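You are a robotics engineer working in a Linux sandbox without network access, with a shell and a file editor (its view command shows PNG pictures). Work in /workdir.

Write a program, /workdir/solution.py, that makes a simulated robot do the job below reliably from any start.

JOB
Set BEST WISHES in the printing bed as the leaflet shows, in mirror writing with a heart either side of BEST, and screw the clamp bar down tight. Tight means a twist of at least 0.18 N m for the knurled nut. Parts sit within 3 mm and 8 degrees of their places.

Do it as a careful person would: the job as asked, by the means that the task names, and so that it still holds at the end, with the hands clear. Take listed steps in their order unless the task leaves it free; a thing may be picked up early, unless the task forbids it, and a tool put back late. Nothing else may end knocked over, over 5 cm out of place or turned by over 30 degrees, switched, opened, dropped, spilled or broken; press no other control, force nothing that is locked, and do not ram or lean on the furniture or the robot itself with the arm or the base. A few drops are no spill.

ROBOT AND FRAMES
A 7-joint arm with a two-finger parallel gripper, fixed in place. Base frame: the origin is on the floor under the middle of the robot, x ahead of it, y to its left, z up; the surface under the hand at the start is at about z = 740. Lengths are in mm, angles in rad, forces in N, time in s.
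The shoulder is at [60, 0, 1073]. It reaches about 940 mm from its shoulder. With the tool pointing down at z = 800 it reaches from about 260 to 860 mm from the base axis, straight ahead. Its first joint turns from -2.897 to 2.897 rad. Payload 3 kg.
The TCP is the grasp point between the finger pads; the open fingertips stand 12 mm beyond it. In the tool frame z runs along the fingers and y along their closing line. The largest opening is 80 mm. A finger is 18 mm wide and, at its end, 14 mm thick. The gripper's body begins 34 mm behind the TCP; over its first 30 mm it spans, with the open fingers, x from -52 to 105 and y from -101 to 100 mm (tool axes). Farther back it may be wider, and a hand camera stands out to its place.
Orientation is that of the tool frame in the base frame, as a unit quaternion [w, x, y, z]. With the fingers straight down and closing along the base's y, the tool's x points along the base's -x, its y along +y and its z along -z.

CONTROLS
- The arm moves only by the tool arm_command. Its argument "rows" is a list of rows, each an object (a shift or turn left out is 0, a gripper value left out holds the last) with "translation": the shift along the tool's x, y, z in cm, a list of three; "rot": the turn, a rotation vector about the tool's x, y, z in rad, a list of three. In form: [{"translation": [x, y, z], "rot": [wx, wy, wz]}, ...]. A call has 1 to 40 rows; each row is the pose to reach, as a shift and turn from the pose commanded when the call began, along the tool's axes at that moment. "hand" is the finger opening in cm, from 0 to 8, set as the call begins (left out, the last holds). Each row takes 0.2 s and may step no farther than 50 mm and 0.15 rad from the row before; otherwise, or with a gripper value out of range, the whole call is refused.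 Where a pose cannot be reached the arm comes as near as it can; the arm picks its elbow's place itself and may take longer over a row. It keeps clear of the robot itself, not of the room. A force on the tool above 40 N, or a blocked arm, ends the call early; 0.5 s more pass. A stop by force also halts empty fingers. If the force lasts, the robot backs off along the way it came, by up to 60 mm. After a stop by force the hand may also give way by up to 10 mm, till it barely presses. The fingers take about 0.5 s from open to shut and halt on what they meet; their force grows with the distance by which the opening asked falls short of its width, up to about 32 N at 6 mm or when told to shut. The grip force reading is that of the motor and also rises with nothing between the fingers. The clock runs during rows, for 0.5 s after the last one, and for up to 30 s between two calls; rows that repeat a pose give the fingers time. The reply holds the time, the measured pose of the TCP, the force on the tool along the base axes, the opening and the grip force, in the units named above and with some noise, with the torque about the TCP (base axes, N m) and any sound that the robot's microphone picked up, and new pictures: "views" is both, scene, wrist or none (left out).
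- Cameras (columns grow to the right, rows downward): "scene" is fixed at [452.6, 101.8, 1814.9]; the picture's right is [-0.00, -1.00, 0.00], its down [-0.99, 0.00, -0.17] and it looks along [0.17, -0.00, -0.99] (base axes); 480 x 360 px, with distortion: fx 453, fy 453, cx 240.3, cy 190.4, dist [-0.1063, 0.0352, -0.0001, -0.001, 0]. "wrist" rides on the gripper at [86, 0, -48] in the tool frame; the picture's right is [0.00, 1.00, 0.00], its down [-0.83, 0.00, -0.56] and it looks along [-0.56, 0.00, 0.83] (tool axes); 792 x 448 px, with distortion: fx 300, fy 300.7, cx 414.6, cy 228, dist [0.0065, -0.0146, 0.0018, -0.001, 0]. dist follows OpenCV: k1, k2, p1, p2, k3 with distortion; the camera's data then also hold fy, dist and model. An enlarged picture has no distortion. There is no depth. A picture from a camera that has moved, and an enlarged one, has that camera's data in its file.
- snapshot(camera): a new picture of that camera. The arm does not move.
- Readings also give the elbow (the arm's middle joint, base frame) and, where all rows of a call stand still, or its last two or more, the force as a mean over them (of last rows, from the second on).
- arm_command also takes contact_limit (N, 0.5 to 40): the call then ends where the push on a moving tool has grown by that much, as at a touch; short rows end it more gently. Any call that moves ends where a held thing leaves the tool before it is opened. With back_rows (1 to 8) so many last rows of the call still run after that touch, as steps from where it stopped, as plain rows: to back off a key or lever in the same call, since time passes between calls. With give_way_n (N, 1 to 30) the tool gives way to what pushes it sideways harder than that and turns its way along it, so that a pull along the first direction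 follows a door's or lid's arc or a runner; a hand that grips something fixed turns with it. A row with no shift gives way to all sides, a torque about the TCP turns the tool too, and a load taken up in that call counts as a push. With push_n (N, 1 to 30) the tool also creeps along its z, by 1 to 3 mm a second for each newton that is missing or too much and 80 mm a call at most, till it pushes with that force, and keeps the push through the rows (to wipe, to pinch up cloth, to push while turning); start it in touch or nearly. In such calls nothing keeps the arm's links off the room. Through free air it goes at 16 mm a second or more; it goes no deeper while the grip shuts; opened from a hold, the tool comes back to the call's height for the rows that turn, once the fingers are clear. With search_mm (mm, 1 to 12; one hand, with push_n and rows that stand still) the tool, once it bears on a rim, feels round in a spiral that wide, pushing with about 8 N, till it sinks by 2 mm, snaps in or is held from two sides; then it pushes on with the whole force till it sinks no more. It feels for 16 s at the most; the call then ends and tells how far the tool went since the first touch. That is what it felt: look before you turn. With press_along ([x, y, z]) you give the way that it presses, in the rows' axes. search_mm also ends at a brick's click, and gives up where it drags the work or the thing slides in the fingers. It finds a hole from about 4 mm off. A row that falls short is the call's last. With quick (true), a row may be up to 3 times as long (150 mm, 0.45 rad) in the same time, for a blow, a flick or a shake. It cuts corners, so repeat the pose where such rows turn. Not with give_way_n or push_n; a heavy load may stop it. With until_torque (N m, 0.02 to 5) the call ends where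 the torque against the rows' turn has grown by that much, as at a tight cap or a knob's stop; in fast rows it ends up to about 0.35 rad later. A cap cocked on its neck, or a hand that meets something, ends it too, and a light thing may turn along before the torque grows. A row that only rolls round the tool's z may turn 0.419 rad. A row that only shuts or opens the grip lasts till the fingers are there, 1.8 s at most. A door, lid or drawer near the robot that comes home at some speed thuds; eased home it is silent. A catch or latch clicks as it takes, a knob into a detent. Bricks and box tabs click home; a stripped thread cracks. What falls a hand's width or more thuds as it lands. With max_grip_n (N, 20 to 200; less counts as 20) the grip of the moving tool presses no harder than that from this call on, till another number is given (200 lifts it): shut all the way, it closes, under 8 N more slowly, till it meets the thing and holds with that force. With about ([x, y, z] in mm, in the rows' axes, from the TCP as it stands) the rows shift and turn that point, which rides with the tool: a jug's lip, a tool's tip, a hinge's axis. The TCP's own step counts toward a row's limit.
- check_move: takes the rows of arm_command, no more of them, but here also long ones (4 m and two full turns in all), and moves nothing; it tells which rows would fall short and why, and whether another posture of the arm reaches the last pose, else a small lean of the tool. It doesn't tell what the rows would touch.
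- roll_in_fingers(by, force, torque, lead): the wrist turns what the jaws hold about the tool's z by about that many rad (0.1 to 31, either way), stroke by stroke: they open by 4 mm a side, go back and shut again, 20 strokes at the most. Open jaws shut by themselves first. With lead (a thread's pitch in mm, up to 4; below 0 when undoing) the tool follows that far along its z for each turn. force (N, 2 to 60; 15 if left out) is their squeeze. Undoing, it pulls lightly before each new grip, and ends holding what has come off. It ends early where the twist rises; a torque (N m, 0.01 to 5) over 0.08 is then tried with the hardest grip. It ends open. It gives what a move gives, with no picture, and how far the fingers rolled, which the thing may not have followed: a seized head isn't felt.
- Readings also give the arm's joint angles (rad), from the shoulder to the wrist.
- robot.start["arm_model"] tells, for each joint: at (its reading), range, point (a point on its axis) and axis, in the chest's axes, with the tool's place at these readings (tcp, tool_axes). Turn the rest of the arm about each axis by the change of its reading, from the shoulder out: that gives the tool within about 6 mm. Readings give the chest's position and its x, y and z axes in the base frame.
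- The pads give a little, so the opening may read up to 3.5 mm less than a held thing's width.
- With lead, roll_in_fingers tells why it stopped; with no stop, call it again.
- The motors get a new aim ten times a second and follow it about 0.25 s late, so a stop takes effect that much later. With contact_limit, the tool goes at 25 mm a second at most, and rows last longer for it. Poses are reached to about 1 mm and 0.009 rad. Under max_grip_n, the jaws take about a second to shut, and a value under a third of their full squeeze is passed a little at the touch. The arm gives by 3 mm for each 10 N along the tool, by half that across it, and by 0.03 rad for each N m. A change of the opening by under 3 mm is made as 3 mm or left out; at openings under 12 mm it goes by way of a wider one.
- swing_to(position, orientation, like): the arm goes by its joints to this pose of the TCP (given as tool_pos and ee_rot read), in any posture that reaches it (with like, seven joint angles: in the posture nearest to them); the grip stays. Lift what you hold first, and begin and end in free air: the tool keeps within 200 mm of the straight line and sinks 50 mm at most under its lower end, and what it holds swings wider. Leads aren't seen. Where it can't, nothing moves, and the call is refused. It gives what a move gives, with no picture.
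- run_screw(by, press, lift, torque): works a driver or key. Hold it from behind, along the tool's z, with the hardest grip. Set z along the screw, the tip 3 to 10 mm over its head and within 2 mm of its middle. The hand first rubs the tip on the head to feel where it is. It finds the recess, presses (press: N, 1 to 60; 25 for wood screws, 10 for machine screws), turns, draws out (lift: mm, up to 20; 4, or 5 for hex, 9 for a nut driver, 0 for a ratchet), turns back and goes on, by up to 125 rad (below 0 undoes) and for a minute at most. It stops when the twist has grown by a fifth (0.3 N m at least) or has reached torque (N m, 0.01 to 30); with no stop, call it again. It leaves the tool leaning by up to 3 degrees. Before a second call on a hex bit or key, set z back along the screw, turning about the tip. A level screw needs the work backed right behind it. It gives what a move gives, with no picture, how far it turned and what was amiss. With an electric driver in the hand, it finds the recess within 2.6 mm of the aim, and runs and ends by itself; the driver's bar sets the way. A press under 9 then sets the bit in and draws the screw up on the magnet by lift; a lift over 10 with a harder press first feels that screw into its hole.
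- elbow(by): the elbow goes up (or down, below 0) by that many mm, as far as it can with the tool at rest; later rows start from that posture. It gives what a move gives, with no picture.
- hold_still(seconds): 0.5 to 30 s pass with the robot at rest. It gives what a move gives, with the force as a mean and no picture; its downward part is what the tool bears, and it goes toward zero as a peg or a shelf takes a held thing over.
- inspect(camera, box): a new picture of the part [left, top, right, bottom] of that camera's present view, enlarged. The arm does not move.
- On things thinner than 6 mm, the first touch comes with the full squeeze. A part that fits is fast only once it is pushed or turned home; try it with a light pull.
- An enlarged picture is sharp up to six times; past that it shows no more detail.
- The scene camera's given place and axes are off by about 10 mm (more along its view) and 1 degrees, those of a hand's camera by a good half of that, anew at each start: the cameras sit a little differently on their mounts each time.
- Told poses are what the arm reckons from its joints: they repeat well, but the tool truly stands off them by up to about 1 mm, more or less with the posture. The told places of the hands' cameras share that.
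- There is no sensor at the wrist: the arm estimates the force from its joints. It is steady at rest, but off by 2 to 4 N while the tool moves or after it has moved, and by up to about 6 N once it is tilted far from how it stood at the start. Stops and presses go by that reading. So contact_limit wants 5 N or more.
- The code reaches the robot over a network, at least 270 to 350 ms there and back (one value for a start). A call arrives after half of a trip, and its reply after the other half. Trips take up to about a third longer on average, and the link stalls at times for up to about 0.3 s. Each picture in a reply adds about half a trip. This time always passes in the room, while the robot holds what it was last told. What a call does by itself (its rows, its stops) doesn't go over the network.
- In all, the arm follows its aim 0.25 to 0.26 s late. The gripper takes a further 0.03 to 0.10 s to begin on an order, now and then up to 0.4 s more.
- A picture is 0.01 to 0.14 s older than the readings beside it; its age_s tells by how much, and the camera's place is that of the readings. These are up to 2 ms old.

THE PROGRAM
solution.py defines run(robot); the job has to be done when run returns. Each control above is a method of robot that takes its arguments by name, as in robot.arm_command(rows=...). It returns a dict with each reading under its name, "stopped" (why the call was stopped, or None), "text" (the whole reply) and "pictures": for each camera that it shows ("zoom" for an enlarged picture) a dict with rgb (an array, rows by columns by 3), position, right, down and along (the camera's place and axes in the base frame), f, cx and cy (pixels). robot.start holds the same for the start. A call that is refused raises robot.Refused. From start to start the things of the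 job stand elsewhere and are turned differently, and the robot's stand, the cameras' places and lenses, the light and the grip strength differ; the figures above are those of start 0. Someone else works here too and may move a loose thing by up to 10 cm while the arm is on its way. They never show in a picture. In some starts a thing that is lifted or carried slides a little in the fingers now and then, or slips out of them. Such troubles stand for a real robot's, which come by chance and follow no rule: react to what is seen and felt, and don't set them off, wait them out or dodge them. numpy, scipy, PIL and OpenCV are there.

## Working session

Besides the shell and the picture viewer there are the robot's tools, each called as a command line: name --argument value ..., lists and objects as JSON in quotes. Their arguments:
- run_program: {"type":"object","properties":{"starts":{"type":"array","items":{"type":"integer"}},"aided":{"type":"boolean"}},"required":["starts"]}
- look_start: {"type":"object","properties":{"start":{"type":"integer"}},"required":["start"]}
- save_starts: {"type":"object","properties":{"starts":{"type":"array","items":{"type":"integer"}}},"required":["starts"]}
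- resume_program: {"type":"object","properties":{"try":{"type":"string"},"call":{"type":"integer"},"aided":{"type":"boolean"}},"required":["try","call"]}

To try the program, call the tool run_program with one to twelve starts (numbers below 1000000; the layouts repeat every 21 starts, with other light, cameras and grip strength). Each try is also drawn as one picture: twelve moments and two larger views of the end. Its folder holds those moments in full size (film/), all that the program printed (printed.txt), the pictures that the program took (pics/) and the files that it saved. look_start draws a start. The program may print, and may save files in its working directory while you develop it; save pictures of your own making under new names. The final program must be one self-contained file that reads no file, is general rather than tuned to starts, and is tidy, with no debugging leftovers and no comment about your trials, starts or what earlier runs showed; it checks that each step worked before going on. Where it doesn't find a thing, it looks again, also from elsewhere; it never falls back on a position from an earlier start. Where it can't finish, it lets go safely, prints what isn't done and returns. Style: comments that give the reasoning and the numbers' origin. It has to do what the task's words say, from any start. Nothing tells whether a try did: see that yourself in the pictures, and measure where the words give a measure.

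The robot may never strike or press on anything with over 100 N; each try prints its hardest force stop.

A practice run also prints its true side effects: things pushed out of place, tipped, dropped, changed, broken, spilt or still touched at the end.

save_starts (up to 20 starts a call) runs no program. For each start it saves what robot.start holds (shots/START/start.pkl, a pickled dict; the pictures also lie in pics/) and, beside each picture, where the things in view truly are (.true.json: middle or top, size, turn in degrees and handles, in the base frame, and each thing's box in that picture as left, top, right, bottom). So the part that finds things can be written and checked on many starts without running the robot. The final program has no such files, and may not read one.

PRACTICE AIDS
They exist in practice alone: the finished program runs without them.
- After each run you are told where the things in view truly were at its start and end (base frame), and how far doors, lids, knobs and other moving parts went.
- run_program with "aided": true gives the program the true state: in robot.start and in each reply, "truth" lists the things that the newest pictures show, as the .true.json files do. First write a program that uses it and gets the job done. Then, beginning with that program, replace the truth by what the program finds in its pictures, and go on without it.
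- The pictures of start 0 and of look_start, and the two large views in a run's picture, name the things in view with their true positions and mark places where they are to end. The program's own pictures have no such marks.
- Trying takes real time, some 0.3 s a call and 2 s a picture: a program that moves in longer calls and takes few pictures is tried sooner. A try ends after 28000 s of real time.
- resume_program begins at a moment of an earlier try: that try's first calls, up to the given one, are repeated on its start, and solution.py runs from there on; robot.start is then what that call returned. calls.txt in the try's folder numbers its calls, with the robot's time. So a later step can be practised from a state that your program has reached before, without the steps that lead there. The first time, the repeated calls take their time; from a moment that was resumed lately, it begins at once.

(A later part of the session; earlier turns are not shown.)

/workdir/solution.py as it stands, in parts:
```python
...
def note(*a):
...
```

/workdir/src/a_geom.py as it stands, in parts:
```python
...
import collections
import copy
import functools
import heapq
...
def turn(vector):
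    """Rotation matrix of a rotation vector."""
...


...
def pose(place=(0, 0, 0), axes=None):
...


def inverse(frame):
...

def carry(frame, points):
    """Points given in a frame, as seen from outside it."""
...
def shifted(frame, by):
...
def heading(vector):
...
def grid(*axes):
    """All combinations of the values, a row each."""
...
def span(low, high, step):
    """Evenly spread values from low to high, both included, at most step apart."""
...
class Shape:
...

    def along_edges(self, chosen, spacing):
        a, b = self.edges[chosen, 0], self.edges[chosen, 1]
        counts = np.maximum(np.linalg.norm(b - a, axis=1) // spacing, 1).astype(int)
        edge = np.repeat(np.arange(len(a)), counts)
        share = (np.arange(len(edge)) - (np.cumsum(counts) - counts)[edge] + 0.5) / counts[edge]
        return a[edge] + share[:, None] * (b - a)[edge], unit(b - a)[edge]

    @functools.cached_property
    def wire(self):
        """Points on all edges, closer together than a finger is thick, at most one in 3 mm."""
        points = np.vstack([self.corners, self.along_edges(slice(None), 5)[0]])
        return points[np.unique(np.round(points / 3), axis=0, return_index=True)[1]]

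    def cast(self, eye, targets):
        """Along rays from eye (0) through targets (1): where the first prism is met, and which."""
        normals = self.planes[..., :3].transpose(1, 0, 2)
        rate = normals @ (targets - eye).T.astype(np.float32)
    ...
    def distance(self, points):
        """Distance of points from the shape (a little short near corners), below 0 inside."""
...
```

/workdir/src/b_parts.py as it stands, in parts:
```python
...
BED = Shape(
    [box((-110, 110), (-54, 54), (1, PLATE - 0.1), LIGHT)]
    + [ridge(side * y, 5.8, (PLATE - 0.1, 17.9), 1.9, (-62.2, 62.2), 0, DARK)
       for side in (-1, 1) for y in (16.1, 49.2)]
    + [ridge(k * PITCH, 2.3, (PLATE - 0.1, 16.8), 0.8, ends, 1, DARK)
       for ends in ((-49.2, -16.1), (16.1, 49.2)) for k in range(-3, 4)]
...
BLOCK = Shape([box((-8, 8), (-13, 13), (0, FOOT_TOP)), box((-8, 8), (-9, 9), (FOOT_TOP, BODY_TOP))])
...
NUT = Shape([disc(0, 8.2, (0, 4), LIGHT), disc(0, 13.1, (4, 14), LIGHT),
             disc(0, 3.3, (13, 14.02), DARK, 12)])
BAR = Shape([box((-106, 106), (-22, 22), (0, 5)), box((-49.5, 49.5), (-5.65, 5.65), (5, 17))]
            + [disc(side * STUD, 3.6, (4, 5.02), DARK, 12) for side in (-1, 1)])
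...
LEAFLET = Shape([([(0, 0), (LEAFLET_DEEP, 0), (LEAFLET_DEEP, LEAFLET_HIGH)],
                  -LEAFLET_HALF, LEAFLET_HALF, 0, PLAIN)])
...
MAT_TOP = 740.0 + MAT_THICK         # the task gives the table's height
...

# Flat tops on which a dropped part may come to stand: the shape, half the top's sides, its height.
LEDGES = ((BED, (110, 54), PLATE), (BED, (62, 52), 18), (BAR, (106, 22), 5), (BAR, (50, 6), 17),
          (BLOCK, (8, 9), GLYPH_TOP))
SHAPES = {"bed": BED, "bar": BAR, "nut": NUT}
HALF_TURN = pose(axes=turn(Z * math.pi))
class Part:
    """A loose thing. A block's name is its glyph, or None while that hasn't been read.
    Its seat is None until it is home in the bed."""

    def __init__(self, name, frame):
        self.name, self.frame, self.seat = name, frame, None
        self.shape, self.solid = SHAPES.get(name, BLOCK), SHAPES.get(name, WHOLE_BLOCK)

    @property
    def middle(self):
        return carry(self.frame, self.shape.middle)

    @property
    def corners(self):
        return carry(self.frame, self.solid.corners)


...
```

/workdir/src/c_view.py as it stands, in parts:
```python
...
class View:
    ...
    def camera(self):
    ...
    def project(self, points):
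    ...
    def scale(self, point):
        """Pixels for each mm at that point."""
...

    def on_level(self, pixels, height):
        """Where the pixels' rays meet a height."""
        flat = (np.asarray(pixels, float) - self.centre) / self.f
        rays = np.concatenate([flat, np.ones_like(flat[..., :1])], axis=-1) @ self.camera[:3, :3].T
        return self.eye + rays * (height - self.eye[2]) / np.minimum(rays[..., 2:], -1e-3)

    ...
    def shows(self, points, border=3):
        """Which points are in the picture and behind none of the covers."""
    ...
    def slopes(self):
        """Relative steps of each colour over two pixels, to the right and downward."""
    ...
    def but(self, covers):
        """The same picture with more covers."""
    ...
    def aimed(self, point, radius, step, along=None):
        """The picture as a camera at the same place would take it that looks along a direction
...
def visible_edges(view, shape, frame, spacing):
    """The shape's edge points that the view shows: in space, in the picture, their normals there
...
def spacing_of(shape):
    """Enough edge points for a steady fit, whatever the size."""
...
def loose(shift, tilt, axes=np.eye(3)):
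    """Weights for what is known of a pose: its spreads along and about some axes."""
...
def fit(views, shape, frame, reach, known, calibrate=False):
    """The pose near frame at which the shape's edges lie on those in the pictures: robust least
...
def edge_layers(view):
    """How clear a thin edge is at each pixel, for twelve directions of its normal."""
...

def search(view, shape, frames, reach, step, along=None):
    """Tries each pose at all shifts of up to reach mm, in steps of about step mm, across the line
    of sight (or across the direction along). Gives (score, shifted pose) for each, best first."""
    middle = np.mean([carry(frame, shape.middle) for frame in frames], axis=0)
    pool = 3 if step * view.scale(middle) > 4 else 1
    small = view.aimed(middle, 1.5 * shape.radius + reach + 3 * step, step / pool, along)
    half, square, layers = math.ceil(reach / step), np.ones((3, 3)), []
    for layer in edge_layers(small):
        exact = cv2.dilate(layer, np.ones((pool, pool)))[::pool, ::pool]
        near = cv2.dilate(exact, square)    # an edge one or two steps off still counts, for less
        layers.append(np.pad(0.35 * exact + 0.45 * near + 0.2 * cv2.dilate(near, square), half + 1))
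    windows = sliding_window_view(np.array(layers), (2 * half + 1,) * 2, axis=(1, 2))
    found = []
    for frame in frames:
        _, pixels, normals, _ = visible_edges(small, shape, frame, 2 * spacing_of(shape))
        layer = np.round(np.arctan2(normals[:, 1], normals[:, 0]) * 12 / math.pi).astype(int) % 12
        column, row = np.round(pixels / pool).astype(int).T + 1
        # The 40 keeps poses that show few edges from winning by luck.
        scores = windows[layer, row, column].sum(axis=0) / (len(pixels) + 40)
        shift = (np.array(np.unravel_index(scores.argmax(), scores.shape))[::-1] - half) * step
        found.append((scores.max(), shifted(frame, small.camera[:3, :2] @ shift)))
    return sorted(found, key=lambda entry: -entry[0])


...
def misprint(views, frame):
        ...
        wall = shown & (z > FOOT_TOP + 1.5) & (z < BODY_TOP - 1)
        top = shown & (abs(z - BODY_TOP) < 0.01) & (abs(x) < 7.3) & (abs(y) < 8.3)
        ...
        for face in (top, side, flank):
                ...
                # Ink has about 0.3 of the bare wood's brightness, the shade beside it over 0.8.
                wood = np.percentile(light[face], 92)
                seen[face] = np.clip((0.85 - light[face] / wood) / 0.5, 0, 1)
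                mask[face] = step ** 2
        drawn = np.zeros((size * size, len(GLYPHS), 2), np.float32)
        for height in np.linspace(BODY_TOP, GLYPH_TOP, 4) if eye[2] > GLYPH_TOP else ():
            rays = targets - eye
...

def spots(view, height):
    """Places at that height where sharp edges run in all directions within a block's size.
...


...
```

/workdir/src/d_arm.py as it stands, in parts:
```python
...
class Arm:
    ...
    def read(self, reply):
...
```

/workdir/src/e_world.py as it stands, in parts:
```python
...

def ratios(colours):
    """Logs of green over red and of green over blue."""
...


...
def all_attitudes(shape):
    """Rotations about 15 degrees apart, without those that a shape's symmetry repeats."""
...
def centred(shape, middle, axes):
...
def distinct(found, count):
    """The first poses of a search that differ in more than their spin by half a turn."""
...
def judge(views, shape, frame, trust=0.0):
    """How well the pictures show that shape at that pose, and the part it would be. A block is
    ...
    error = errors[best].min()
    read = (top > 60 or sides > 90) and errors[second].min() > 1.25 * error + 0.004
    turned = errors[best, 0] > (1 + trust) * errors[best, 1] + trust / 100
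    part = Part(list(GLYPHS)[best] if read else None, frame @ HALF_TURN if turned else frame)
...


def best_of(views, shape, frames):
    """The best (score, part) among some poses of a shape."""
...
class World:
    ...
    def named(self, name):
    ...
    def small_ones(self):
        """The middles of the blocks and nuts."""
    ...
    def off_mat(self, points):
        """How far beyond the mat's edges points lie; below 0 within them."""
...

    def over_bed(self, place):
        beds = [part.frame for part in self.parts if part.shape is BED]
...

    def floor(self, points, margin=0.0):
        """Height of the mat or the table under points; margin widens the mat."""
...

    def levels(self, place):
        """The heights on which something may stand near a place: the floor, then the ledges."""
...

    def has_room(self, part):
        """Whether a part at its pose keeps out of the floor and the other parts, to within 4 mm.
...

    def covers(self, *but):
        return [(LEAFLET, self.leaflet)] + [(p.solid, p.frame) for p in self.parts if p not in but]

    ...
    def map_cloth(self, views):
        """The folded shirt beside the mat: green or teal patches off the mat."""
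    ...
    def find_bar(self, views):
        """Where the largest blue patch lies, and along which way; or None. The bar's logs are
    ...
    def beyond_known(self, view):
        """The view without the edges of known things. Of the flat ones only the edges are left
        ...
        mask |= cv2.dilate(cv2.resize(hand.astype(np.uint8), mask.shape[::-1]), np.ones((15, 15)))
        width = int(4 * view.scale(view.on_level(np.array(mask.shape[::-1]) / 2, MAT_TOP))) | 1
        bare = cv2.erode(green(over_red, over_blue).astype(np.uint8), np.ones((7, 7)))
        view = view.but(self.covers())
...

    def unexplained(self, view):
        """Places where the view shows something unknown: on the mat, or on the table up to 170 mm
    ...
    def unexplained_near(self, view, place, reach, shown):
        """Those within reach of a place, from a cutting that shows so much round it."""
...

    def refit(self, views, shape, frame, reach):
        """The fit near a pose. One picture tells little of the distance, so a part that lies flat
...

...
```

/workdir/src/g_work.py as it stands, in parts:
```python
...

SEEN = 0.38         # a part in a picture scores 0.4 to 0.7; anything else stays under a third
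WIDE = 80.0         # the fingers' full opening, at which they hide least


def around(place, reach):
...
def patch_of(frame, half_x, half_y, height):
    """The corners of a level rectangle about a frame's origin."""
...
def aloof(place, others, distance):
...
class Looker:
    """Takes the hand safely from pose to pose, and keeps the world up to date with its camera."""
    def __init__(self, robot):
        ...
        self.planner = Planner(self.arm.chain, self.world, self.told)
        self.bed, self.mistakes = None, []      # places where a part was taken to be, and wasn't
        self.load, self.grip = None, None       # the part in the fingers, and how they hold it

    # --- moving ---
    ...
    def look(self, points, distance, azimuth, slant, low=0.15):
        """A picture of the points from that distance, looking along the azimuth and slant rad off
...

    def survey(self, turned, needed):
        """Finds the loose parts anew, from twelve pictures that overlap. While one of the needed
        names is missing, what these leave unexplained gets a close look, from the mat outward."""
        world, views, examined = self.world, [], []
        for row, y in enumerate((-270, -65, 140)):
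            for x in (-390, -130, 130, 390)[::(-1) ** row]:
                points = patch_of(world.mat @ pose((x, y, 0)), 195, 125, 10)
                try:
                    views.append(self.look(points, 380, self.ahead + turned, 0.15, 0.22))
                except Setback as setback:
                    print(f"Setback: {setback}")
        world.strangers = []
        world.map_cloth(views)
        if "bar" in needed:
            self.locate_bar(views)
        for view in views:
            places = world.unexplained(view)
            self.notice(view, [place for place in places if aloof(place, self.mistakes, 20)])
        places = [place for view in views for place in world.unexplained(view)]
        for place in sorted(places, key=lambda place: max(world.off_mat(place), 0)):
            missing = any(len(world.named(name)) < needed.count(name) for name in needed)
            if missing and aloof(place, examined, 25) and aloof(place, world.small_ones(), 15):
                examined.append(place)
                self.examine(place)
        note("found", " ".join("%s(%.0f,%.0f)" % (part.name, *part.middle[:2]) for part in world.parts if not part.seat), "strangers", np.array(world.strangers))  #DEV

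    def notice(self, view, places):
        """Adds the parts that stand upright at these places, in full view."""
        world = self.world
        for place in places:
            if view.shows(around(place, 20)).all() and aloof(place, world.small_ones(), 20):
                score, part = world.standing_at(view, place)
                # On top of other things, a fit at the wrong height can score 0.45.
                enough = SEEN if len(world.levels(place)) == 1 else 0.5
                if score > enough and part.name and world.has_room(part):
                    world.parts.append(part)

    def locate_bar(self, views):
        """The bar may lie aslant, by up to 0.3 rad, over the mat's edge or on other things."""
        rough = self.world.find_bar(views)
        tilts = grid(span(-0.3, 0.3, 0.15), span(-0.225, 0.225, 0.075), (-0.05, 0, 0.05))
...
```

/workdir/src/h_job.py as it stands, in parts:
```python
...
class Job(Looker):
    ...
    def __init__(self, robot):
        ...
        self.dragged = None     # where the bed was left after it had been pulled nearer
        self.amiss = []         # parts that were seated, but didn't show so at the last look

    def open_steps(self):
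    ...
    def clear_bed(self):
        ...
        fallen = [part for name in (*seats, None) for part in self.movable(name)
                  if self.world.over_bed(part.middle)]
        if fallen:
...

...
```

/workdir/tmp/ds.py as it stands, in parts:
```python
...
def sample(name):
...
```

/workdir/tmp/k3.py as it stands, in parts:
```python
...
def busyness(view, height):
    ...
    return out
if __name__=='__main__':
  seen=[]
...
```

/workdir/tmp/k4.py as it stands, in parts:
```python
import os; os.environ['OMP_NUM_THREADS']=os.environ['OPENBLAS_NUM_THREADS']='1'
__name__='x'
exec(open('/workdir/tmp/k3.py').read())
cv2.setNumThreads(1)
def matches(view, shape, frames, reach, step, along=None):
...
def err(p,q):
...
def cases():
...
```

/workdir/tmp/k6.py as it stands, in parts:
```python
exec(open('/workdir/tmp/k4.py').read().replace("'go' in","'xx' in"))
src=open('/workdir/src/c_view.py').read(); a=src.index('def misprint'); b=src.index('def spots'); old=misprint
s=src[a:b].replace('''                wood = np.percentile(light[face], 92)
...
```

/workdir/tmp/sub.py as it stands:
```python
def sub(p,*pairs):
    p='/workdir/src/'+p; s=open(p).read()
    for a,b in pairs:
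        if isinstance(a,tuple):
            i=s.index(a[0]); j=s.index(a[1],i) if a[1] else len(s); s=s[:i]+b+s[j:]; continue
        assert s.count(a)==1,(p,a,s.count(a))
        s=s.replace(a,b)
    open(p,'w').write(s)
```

```bash
cd /workdir/tmp && python - <<'E'
from sub import sub
sub('c_view.py',
(('def search(view, shape, frames, reach, step, along=None):','@functools.cache\ndef glyph_sheets'),'''def matches(view, shape, frames, half, step, along=None):
    """How well each pose's edges meet the picture's, at all shifts of up to half steps (of step mm)
    across the line of sight or across the direction along. Gives the shifts' two axes, too."""
    middle = np.mean([carry(frame, shape.middle) for frame in frames], axis=0)
    pool = 3 if step * view.scale(middle) > 4 else 1
    small = view.aimed(middle, 1.5 * shape.radius + (half + 3) * step, step / pool, along)
    square, layers = np.ones((3, 3)), []
    for layer in edge_layers(small):
        exact = cv2.dilate(layer, np.ones((pool, pool)))[::pool, ::pool]
        near = cv2.dilate(exact, square)    # an edge one or two steps off still counts, for less
        layers.append(np.pad(0.35 * exact + 0.45 * near + 0.2 * cv2.dilate(near, square), half + 1))
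    windows = sliding_window_view(np.array(layers), (2 * half + 1,) * 2, axis=(1, 2))
    scores = []
    for frame in frames:
        _, pixels, normals, _ = visible_edges(small, shape, frame, 2 * spacing_of(shape))
        layer = np.round(np.arctan2(normals[:, 1], normals[:, 0]) * 12 / math.pi).astype(int) % 12
        column, row = np.round(pixels / pool).astype(int).T + 1
        # The 40 keeps poses that show few edges from winning by luck.
        scores.append(windows[layer, row, column].sum(axis=0).T / (len(pixels) + 40))
    return scores, small.camera[:3, :2]


def search(view, shape, frames, reach, step, along=None):
    """Each pose at its best shift of up to reach mm in one view: (score, pose), best first."""
    half, found = math.ceil(reach / step), []
    scores, axes = matches(view, shape, frames, half, step, along)
    for frame, score in zip(frames, scores):
        steps = np.array(np.unravel_index(score.argmax(), score.shape)) - half
        found.append((score.max(), shifted(frame, step * axes @ steps)))
    return sorted(found, key=lambda entry: -entry[0])


def search_space(views, shape, frames, reach, step):
    """The same for shifts in all directions, scored by views from several sides together. Amid
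    clutter, a wrong pose may well meet the edges in one picture, but hardly in all."""
    half, found = math.ceil(reach / step), []
    steps = grid(*[range(-half, half + 1)] * 3)
    lengths = np.linalg.norm(steps, axis=1)
    steps = steps[np.argsort(lengths)[:np.sum(lengths <= half)]]    # of equals, the least wins
    scores, axes = zip(*(matches(view, shape, frames, half, step) for view in views))
    cells = [(np.round(steps @ pair).astype(int) + half) @ (2 * half + 1, 1) for pair in axes]
    for frame, *each in zip(frames, *scores):
        total = sum(score.take(cell) for score, cell in zip(each, cells))
        found.append((total.max(), shifted(frame, step * steps[total.argmax()])))
    return sorted(found, key=lambda entry: -entry[0])


'''),
('''                wood = np.percentile(light[face], 92)
''','''                wood = np.percentile(light[face], 92)
                if face is flank:       # it may lie in deep shade, so only strokes under 5 mm count
                    wood = cv2.morphologyEx((light * face).reshape(size, size), cv2.MORPH_CLOSE,
                                            np.ones((int(5 / step) | 1,) * 2)).ravel()[face]
'''),
(('def spots(view, height):',None),'''def busyness(view):
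    """For each pixel, how far sharp edges run in all directions within a block's size of it.
    Blocks give 0.25 and more, the mat's grid under 0.09."""
    right, down = (cv2.GaussianBlur(slope, (0, 0), 0.7) for slope in view.slopes())
    size = np.sum(right ** 2 + down ** 2, axis=2)
    weight = size / (size ** 2 + 0.2 ** 4)
    xx, xy, yy = (cv2.GaussianBlur(np.sum(a * b, axis=2) * weight, (0, 0), 8 * view.mat_scale)
                  for a, b in ((right, right), (right, down), (down, down)))
    return ((xx + yy) / 2 - np.hypot((xx - yy) / 2, xy)) * view.mat_scale


def spots(view, height):
    """The places at that height that are as busy as a block or a nut, the busiest first."""
    busy = busyness(view)
    peak = busy == cv2.dilate(busy, np.ones((int(24 * view.mat_scale) | 1,) * 2))
    rows, columns = np.nonzero(peak & (busy > 0.11))
    order = np.argsort(-busy[rows, columns])
    return view.on_level(np.c_[columns, rows][order], height)
'''),
('''    def on_level(self, pixels, height):''','''    @property
    def mat_scale(self):
        """Pixels for each mm in the picture's middle, at half a block's height above the mat."""
        return self.scale(self.on_level(np.array(self.image.shape[1::-1]) / 2, MAT_TOP + 15))

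    def on_level(self, pixels, height):'''))
sub('b_parts.py',(('# Flat tops on which a dropped','SHAPES = {'),''))
sub('e_world.py',
(('    def levels(self, place):','    def covers('),'''    def has_room(self, part, slack):
        """Whether a part at its pose keeps out of the floor and the other parts, to within slack mm.
        A nut is too thin for that test to tell it from a known one; their middles do."""
        points = carry(part.frame, np.vstack([part.shape.wire, part.shape.middle]))
        new = all(math.dist(part.middle, middle) > 12 for middle in self.small_ones())
        return new and self.clearance(points).min() > -slack

    def clearance(self, points):
        """How far each point keeps from the floor and all that is known to stand on it."""
        rooms = [solid.distance(carry(inverse(frame), points)) for solid, frame in self.covers()]
        return np.min([*rooms, points[:, 2] - self.floor(points, margin=-5)], axis=0)

'''),
('''        width = int(4 * view.scale(view.on_level(np.array(mask.shape[::-1]) / 2, MAT_TOP))) | 1
''','''        width = int(4 * view.mat_scale) | 1
'''),
(('    def refit(self, views, shape, frame, reach):',None),'''    def busiest(self, views, cells):
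        """The three cells, a block's length apart, at which all views show most that is unknown.
        The middle of a part lies 7 to 20 mm off whatever it rests on."""
        cells, total = cells[abs(self.clearance(cells) - 13) < 10], 0
        for view in views:
            busy = busyness(self.beyond_known(view))
            columns, rows = view.project(cells).astype(int).clip(0, np.array(busy.shape[::-1]) - 1).T
            total += np.sqrt(busy[rows, columns].clip(0))      # so that no one view decides
        for _ in range(3):
            best = cells[total.argmax()]
            yield best
            total[np.linalg.norm((cells - best)[:, :2], axis=1) < 30] = 0

    def refit(self, views, shape, frame, reach):
        """The fit near a pose. One picture tells little of the distance, so a part that lies flat
        on the floor within the errors of a fit (3 mm for a block, 4.5 for the bar) is held to that,
        and any other to about the height and the tilt that it had."""
        up = np.round(frame[2, :3])
        tilt = np.cross(frame[:3, :3] @ up, Z)
        flat = centred(shape, carry(frame, shape.middle), turn(tilt) @ frame[:3, :3])
        low = flat[2, 3] if up[2] > 0 else carry(flat, shape.corners)[:, 2].min()
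        drop = low - self.floor(carry(flat, shape.middle))
        lies_flat = abs(up).sum() == 1 and np.linalg.norm(tilt) * shape.radius < 2.2
        if lies_flat and abs(drop) < 2.7 + shape.radius / 60:
            known = loose((9, 9, 0.15), (0.003, 0.003, 0.3))
            return fit(views, shape, shifted(flat, -drop * Z), reach, known)
        return fit(views, shape, frame, reach, loose((5, 5, 0.7), 0.05))

    def standing_at(self, view, place):
        """The block or nut that stands upright on the floor near the place, or None."""
        view, guesses = view.but(self.covers()), []
        for shape, angles, count in (BLOCK, np.arange(24) * math.pi / 24, 2), (NUT, [0], 1):
            middle = view.on_level(view.project(place), self.floor(place) + shape.middle[2])
            frames = [centred(shape, middle, turn(Z * angle)) for angle in angles]
            for frame in distinct(search(view, shape, frames, 14, 1.0, -Z), count):
                frame[2, 3] = self.floor(frame[:3, 3])
                guesses.append(judge([view], shape, self.refit([view], shape, frame, 2)))
        # What stands on the bed or the bar fits nearly as well sunk into it; a small slack tells.
        return self.likeliest(guesses, SEEN, 1.5)

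    def lying_at(self, views, place):
        """The block or nut near the place, in any attitude and at any height, or None."""
        covered, guesses = [view.but(self.covers()) for view in views], []
        for shape, count in (BLOCK, 12), (NUT, 6):
            frames = [centred(shape, place, axes) for axes in all_attitudes(shape)]
            for frame in distinct(search_space(views, shape, frames, 24, 1.3), count):
                guesses.append(judge(covered, shape, fit(covered, shape, frame, 3, loose(5, 0.2))))
        note("   lying", place, ["%.2f%s" % (s, "" if self.has_room(p, 4) else "x") for s, p in sorted(guesses, key=lambda g: -g[0])[:4]])  #DEV
        # The best of thousands of poses has to do better than a single fit.
        part = self.likeliest(guesses, SEEN + 0.04, 4)
        if part:
            part.frame = self.refit(covered, part.shape, part.frame, 2)
            note("    ->", part.name, part.middle, part.frame[2, :3])  #DEV
        return part

    def likeliest(self, guesses, least, slack):
        """Of (score, part) guesses, the best part that scores enough and has room, or None."""
        ranked = sorted(guesses, key=lambda guess: -guess[0])
        return next((part for score, part in ranked
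                     if score > least and self.has_room(part, slack)), None)
'''),
('''def ratios(colours):''','''SEEN = 0.38         # a part in a picture scores 0.4 to 0.7; anything else stays under a third


def ratios(colours):'''))
sub('g_work.py',
('SEEN = 0.38         # a part in a picture scores 0.4 to 0.7; anything else stays under a third\n',''),
('''        self.bed, self.mistakes = None, []      # places where a part was taken to be, and wasn't
''','''        self.bed, self.mistakes = None, []      # places where a part was taken to be, and wasn't
        self.amiss = []                         # parts that were seated, but no longer show so
'''),
('''    @property
    def ahead(self):''','''    def look_round(self, points, distance):
        """Yields pictures of the points from up to four sides."""
        for turned in (0.3, -1.3, 1.7, 3.0):
            with contextlib.suppress(Setback):
                yield self.look(points, distance, heading(points.mean(axis=0)) + turned, 0.5)

    @property
    def ahead(self):'''),
(('    def survey(self, turned, needed):',None),'''    def survey(self, turned, needed):
        """Finds the loose parts anew, from twelve pictures that overlap. While one of the needed
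        names is missing, what these leave unexplained gets a close look, from the mat outward, and
        then the bed does."""
        world, views, examined = self.world, [], []

        def missing():
            return any(len(world.named(name)) < needed.count(name) for name in needed)

        for row, y in enumerate((-270, -65, 140)):
            for x in (-390, -130, 130, 390)[::(-1) ** row]:
                points = patch_of(world.mat @ pose((x, y, 0)), 195, 125, 10)
                try:
                    views.append(self.look(points, 380, self.ahead + turned, 0.15, 0.22))
                except Setback as setback:
                    print(f"Setback: {setback}")
        world.strangers = []
        world.map_cloth(views)
        if "bar" in needed:
            self.locate_bar(views)
        for view in views:
            places = world.unexplained(view)
            self.notice(view, [place for place in places if aloof(place, self.mistakes, 20)])
        places = [place for view in views for place in world.unexplained(view)
                  if not self.over_bed(place)]
        for place in sorted(places, key=lambda place: max(world.off_mat(place), 0)):
            if missing() and aloof(place, examined, 25) and aloof(place, world.small_ones(), 15):
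                examined.append(place)
                self.examine(place)
        if missing():
            self.search_bed()
        note("found", " ".join("%s(%.0f,%.0f)" % (part.name, *part.middle[:2]) for part in world.parts if not part.seat), "strangers", np.array(world.strangers))  #DEV

    def over_bed(self, place):
        return (abs(carry(inverse(self.bed.frame), place)) < BED.corners.max(axis=0))[:2].all()

    def notice(self, view, places):
        """Adds the parts that stand upright at these places, in full view."""
        world = self.world
        for place in places:
            if view.shows(around(place, 20)).all() and aloof(place, world.small_ones(), 20):
                part = None if self.over_bed(place) else world.standing_at(view, place)
                if part and part.name:
                    world.parts.append(part)

    def locate_bar(self, views):
        """The bar may lie aslant over the mat's edge or on other things. Pictures are added from
        side after side, till they agree on a pose."""
        rough, closer = self.world.find_bar(views), []
        tilts = grid(span(-0.6, 0.6, 0.15), span(-0.225, 0.225, 0.075), (-0.05, 0, 0.05))
        for view in self.look_round(patch_of(rough, 130, 55, 8), 295) if rough is not None else ():
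            closer.append(view.but([(LEAFLET, self.world.leaflet)]))
            if len(closer) > 1:
                frames = [rough @ pose(10 * Z, turn(tilt)) for tilt in tilts]
                found = search_space(closer, BAR, frames, 40, 2)[:3]
                frames = [fit(closer, BAR, frame, 6, loose(9, 0.3)) for _, frame in found]
                score, part = best_of(closer, BAR, frames)
                note("bar %.2f" % score, part.middle, part.frame[2, :3])  #DEV
                if score > 0.5:
                    self.world.parts.append(part)
                    return

    def examine(self, place):
        """Close looks at something that a survey couldn't explain. The first tells whether it is
        nothing, or stands upright; together with the others it shows what lies there."""
        world, views = self.world, []
        for view in self.look_round(around(place, 55), 215):
            if not views:
                near, count = world.unexplained_near(view, place, 35, 50), len(world.parts)
                self.notice(view, near)
                note("  examine", place, len(near), [p.name for p in world.parts[count:]])  #DEV
                if not near or len(world.parts) > count:
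                    return
            views.append(view)
        if len(views) > 1:
            cells = place + grid(*[span(-36, 36, 4)] * 3)
            part = world.lying_at(views, next(world.busiest(views, cells)))
            if part:
                return world.parts.append(part)
        if BED.distance(carry(inverse(self.bed.frame), place[None]))[0] > 25:
            world.strangers.append(place)

    def search_bed(self):
        """Finds what has fallen on the bed. Seated parts that show amiss may just be hidden by it,
        so they are taken to be there at first; if nothing is found, they are looked for."""
        world, frame = self.world, self.bed.frame
        views = list(self.look_round(patch_of(frame, 125, 70, 20), 250))
        cells = carry(frame, grid(span(-125, 125, 4), span(-70, 70, 4), span(8, 56, 4)))
        known, found = world.parts, None
        if len(views) > 1:
            world.parts = known + self.amiss
            for place in world.busiest(views, cells):
                found = found or world.lying_at(views, place)
            world.parts = known
            for part in self.amiss:
                found = found or world.lying_at(views, part.middle)
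        if found:
            world.parts.append(found)
'''))
sub('h_job.py',
("        self.amiss = []         # parts that were seated, but didn't show so at the last look\n",''),
("if self.world.over_bed(part.middle)]","if self.over_bed(part.middle)]"))
sub('e_world.py',(('    def over_bed(self, place):','    def floor('),''))
sub('a_geom.py',('import copy\n','import contextlib\nimport copy\n'))
E
cd /workdir && sed -n 1,26p src/a_geom.py && sed -n '/^def grid/,/^$/p;/^def span/,/^$/p' src/a_geom.py && ./build.sh && awk 'length>100' solution.py
```

```text
"""Sets BEST WISHES in the printing bed and screws the clamp bar down.

The hand's camera is calibrated on the bed, and every part is found by fitting its shape to the
edges in the pictures. Each part is looked at again before it is taken, while it is held and once
it is seated. A step that doesn't work is a setback: the table is surveyed anew and the job goes
on from what shows. A part that can't go straight to its seat is set down and gripped anew.
"""

import collections
import contextlib
import copy
import functools
import heapq
import itertools
import math

import cv2
import numpy as np
from numpy.lib.stride_tricks import sliding_window_view
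from scipy.optimize import least_squares
from scipy.spatial.transform import Rotation

# ---------------------------------------------------------------------------
# Poses: 4 x 4 matrices, mm and rad, in the base frame unless named otherwise.
# ---------------------------------------------------------------------------

def grid(*axes):
    """All combinations of the values, a row each."""
    return np.stack(np.meshgrid(*axes, indexing="ij"), axis=-1).reshape(-1, len(axes)).astype(float)

def span(low, high, step):
    """Evenly spread values from low to high, both included, at most step apart."""
    return np.linspace(low, high, max(2, math.ceil((high - low) / step) + 1))

        """Whether a part at its pose keeps out of the floor and the other parts, to within slack mm.
            columns, rows = view.project(cells).astype(int).clip(0, np.array(busy.shape[::-1]) - 1).T
            costs = self.efforts(self.gauge(part), tools, [0] * 24, least=1).reshape(2, 12).sum(axis=0)
        it shows home again: something that had fallen on it may have hidden it or pressed it over."""
        if any(part.name in above_it and (part.seat or self.stud_under(part)) for part in world.parts):
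        """Makes the least bold move of any part toward its seat, and tells whether there was one."""
            self.go(between(self.arm.aim, shifted(self.arm.aim, slide - 2 * Z), 5), contact_limit=20)
```

```bash
cd /workdir/tmp && python - <<'E'
from sub import sub
sub('g_work.py',("cells = place + grid(*[span(-36, 36, 4)] * 3)","cells = place + grid(*[span(-24, 24, 4)] * 3)"))
sub('e_world.py',("1.25 * error + 0.004\n","1.25 * error + 0.004 / len(views)\n"),
("""keeps out of the floor and the other parts, to within slack mm.
        A nut is too thin""","""keeps out of the floor and the other parts, within slack mm.
        A nut is too thin"""),
("""            columns, rows = view.project(cells).astype(int).clip(0, np.array(busy.shape[::-1]) - 1).T
""","""            rows, columns = view.project(cells)[:, ::-1].astype(int).T
"""),
("            total += np.sqrt(busy[rows, columns].clip(0))      # so that no one view decides\n",
"""            pixels = np.ravel_multi_index((rows, columns), busy.shape, mode="clip")
            total += np.sqrt(busy.take(pixels).clip(0))     # so that no one view decides
"""))
E
cd /workdir; cat > tmp/k7.py <<'E'
s=open('/workdir/tmp/k4.py').read()
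exec("import os; os.environ['OMP_NUM_THREADS']=os.environ['OPENBLAS_NUM_THREADS']='1'\nexec(open('/workdir/tmp/ds.py').read()); cv2.setNumThreads(1)\n"+s[s.index('def err'):s.index('def one')])
LOG=[]
def note(*a):
    if a[0]=='   lying': LOG.append('/'.join(a[2][:2]))
def looker(w,vs,e):
    L=Looker.__new__(Looker); L.world,L.bed=w,w.parts[0]; L.amiss=[p for p in e['before'] if aloof(p.middle,[q.middle for q in w.seated],5)]
    for p in L.amiss: p.seat=True
    L.look_round=lambda *a: iter([v for v in vs if v.way])
    return L
if __name__=='__main__':
  for n in [c for c in cases() if c.startswith(tuple(sys.argv[2:]) or '')][int(sys.argv[1])::2]:
    w,vs,e=sample(n); L=looker(w,vs,e); k=len(w.parts); LOG.clear(); t=time.time()
    if any(p.name=='bar' for p in e['new']): L.locate_bar(vs)
    L.search_bed()
    out=[]
    for p in w.parts[k:]:
        q=min(e['fallen']+[w.parts[0]],key=lambda q:math.dist(p.middle,q.middle)+99*(q.name=='bed'))
        out.append('%s=%s %.1f %.0f'%(p.name,q.name,*err(p,q)))
    print(n,[p.name+'*'*(not L.over_bed(p.middle)) for p in e['fallen']],out,*LOG,'%.0fs'%(time.time()-t),flush=True)
E
(python tmp/k7.py 0 > tmp/l1.txt 2>&1 & python tmp/k7.py 1 > tmp/l2.txt 2>&1; wait); sort tmp/l1.txt tmp/l2.txt
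```

```text
2227_0072 ['B'] ['None=B 0.1 0'] 0.53/0.53 6s
2227_0145 ['E'] ['E=E 0.0 0'] 0.56/0.56 6s
2227_0203 ['S'] ['S=S 0.3 2'] 0.48/0.47 6s
2227_0259 ['T'] ['T=T 0.0 0'] 0.57/0.25 7s
2227_0316 ['heart'] ['heart=heart 0.0 0'] 0.64/0.64 7s
2227_0387 ['W'] ['W=W 0.1 0'] 0.46/0.45 7s
2227_0428 ['W'] ['W=W 0.1 0'] 0.56/0.43 7s
2227_0489 ['I'] ['I=I 0.0 0'] 0.62/0.62 7s
2227_0532 ['I'] ['I=I 0.1 1'] 0.58/0.57 6s
2227_0577 [] [] 0.43x/0.29x 0.34x/0.32 0.56x/0.36x 18s
2227_0594 [] [] 0.32x/0.31x 0.66x/0.64x 0.39x/0.39x 18s
2227_0664 ['S'] ['None=S 0.1 0'] 0.69x/0.59 7s
2227_0831 [] [] 0.73x/0.41x 0.32x/0.31 0.55x/0.50x 19s
2227_0892 ['W', 'S'] ['S=S 0.0 0'] 0.54/0.37 7s
2227_0951 ['H*'] [] 0.33x/0.33x 0.46x/0.40x 0.71x/0.53x 18s
2227_0988 ['H'] ['H=H 0.1 0'] 0.53/0.52 7s
2227_1020 [] [] 0.38x/0.35x 0.75x/0.52x 0.33x/0.30x 17s
2227_1038 [] [] 0.38x/0.34x 0.42x/0.40x 0.62x/0.34x 19s
2227_1150 ['E', 'S', 'H'] ['E=E 0.2 1'] 0.49/0.25 6s
2227_1191 ['E*'] ['E=E 0.6 4'] 0.53/0.24 6s
2227_1260 ['S'] ['None=S 0.0 0'] 0.59/0.58 6s
2227_1318 ['S'] ['S=S 0.1 0'] 0.56/0.55 6s
2227_1390 ['heart', 'W', 'I', 'bar'] ['bar=bar 0.2 0'] 0.36x/0.27x 0.39x/0.27x 0.31x/0.29x 0.29/0.29x 0.48x/0.44x 0.46x/0.46x 34s
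2227_1419 ['heart'] ['heart=heart 0.0 0'] 0.61x/0.60x 0.53x/0.42x 0.60x/0.49x 0.59/0.57x 23s
2227_1448 [] [] 0.67x/0.53x 0.63x/0.53x 0.49x/0.41x 16s
2227_1508 ['nut'] ['nut=nut 0.1 0'] 0.70/0.37 6s
2227_1549 ['nut*'] [] 0.57x/0.57x 0.27/0.27x 0.25x/0.19x 17s
2227_1577 ['W', 'nut'] ['nut=nut 0.1 1'] 0.69/0.69 6s
2227_1714 ['nut*'] [] 0.76x/0.76x 0.58x/0.47x 0.32x/0.30x 16s
2227_1736 [] ['None=bed 99.0 99'] 0.74x/0.74x 0.42/0.40x 12s
2227_1787 ['nut'] ['nut=nut 0.1 0'] 0.70x/0.70x 6s
2227_1807 ['nut'] ['nut=nut 0.0 0'] 0.56/0.40x 6s
2227_1827 ['nut*'] [] 0.76x/0.75x 0.42/0.41 0.76x/0.75x 16s
2227_1892 ['nut*'] ['nut=nut 0.1 1'] 0.59/0.58 6s
2227_1912 ['nut*'] ['nut=nut 0.3 1'] 0.59/0.59 6s
2227_1933 [] [] 0.76x/0.76x 0.42/0.39 0.65x/0.53x 17s
2227_1956 [] [] 0.75x/0.75x 0.45x/0.42x 0.39/0.39 16s
2227_2007 [] [] 0.73x/0.73x 0.28x/0.28x 0.60x/0.43x 17s
2233_0057 [] [] 0.73x/0.49x 0.74x/0.53x 0.73x/0.57x 15s
2233_0075 [] [] 0.52x/0.46x 0.64x/0.44x 0.48x/0.48x 15s
2233_0145 ['B'] ['B=B 0.0 0'] 0.51/0.51 6s
2233_0190 [] [] 0.57x/0.50x 0.70x/0.70x 0.45x/0.44x 15s
2233_0215 ['B'] ['B=B 0.1 0'] 0.48/0.26 6s
2233_0305 [] [] 0.54x/0.53x 0.50x/0.46x 0.43x/0.42x 15s
2233_0377 ['E'] ['E=E 0.0 0'] 0.49/0.27 6s
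2233_0434 ['S'] ['S=S 0.3 2'] 0.56/0.36 6s
2233_0491 ['T*'] ['None=T 0.4 2'] 0.59/0.59 5s
2233_0546 ['heart'] ['heart=heart 0.1 0'] 0.57/0.30 6s
2233_0602 ['W*'] [] 0.45x/0.38x 0.44x/0.36x 0.40x/0.30 16s
2233_0622 [] [] 0.47x/0.47x 0.33/0.30x 0.38x/0.32x 16s
2233_0638 [] [] 0.33/0.32 0.46x/0.39 0.65x/0.52x 16s
2233_0709 ['W'] ['W=W 0.1 0'] 0.53/0.52 6s
2233_0782 ['W', 'I'] ['I=I 0.2 0'] 0.60/0.32x 6s
2233_0823 ['I*'] ['None=I 0.6 2'] 0.59/0.59 5s
2233_0876 ['S'] ['S=S 0.0 0'] 0.52/0.52 6s
2233_0916 ['S'] ['S=S 0.1 0'] 0.57/0.28 6s
2233_0987 ['H'] ['None=H 0.1 0'] 0.54/0.40x 7s
```

```bash
cd /workdir && wc -l src/*.py && cat build.sh
```

```text
   211 src/a_geom.py
   105 src/b_parts.py
   369 src/c_view.py
   162 src/d_arm.py
   311 src/e_world.py
   304 src/f_plan.py
   330 src/g_work.py
   522 src/h_job.py
  2314 total
#!/bin/bash
# ./build.sh      -> final solution.py (no #DEV lines);  ./build.sh dev -> with notes + recorder
cd /workdir
python - "$1" <<'PY'
import glob,sys
parts=[open(f).read().strip('\n') for f in sorted(glob.glob('src/*.py'))]
s='\n\n\n'.join(parts)+'\n'
if sys.argv[1]=='dev': s+=open('tmp/rec.py').read()
else: s=''.join(l for l in s.splitlines(True) if '#DEV' not in l)
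open('solution.py','w').write(s); compile(s,'solution.py','exec')
PY
```

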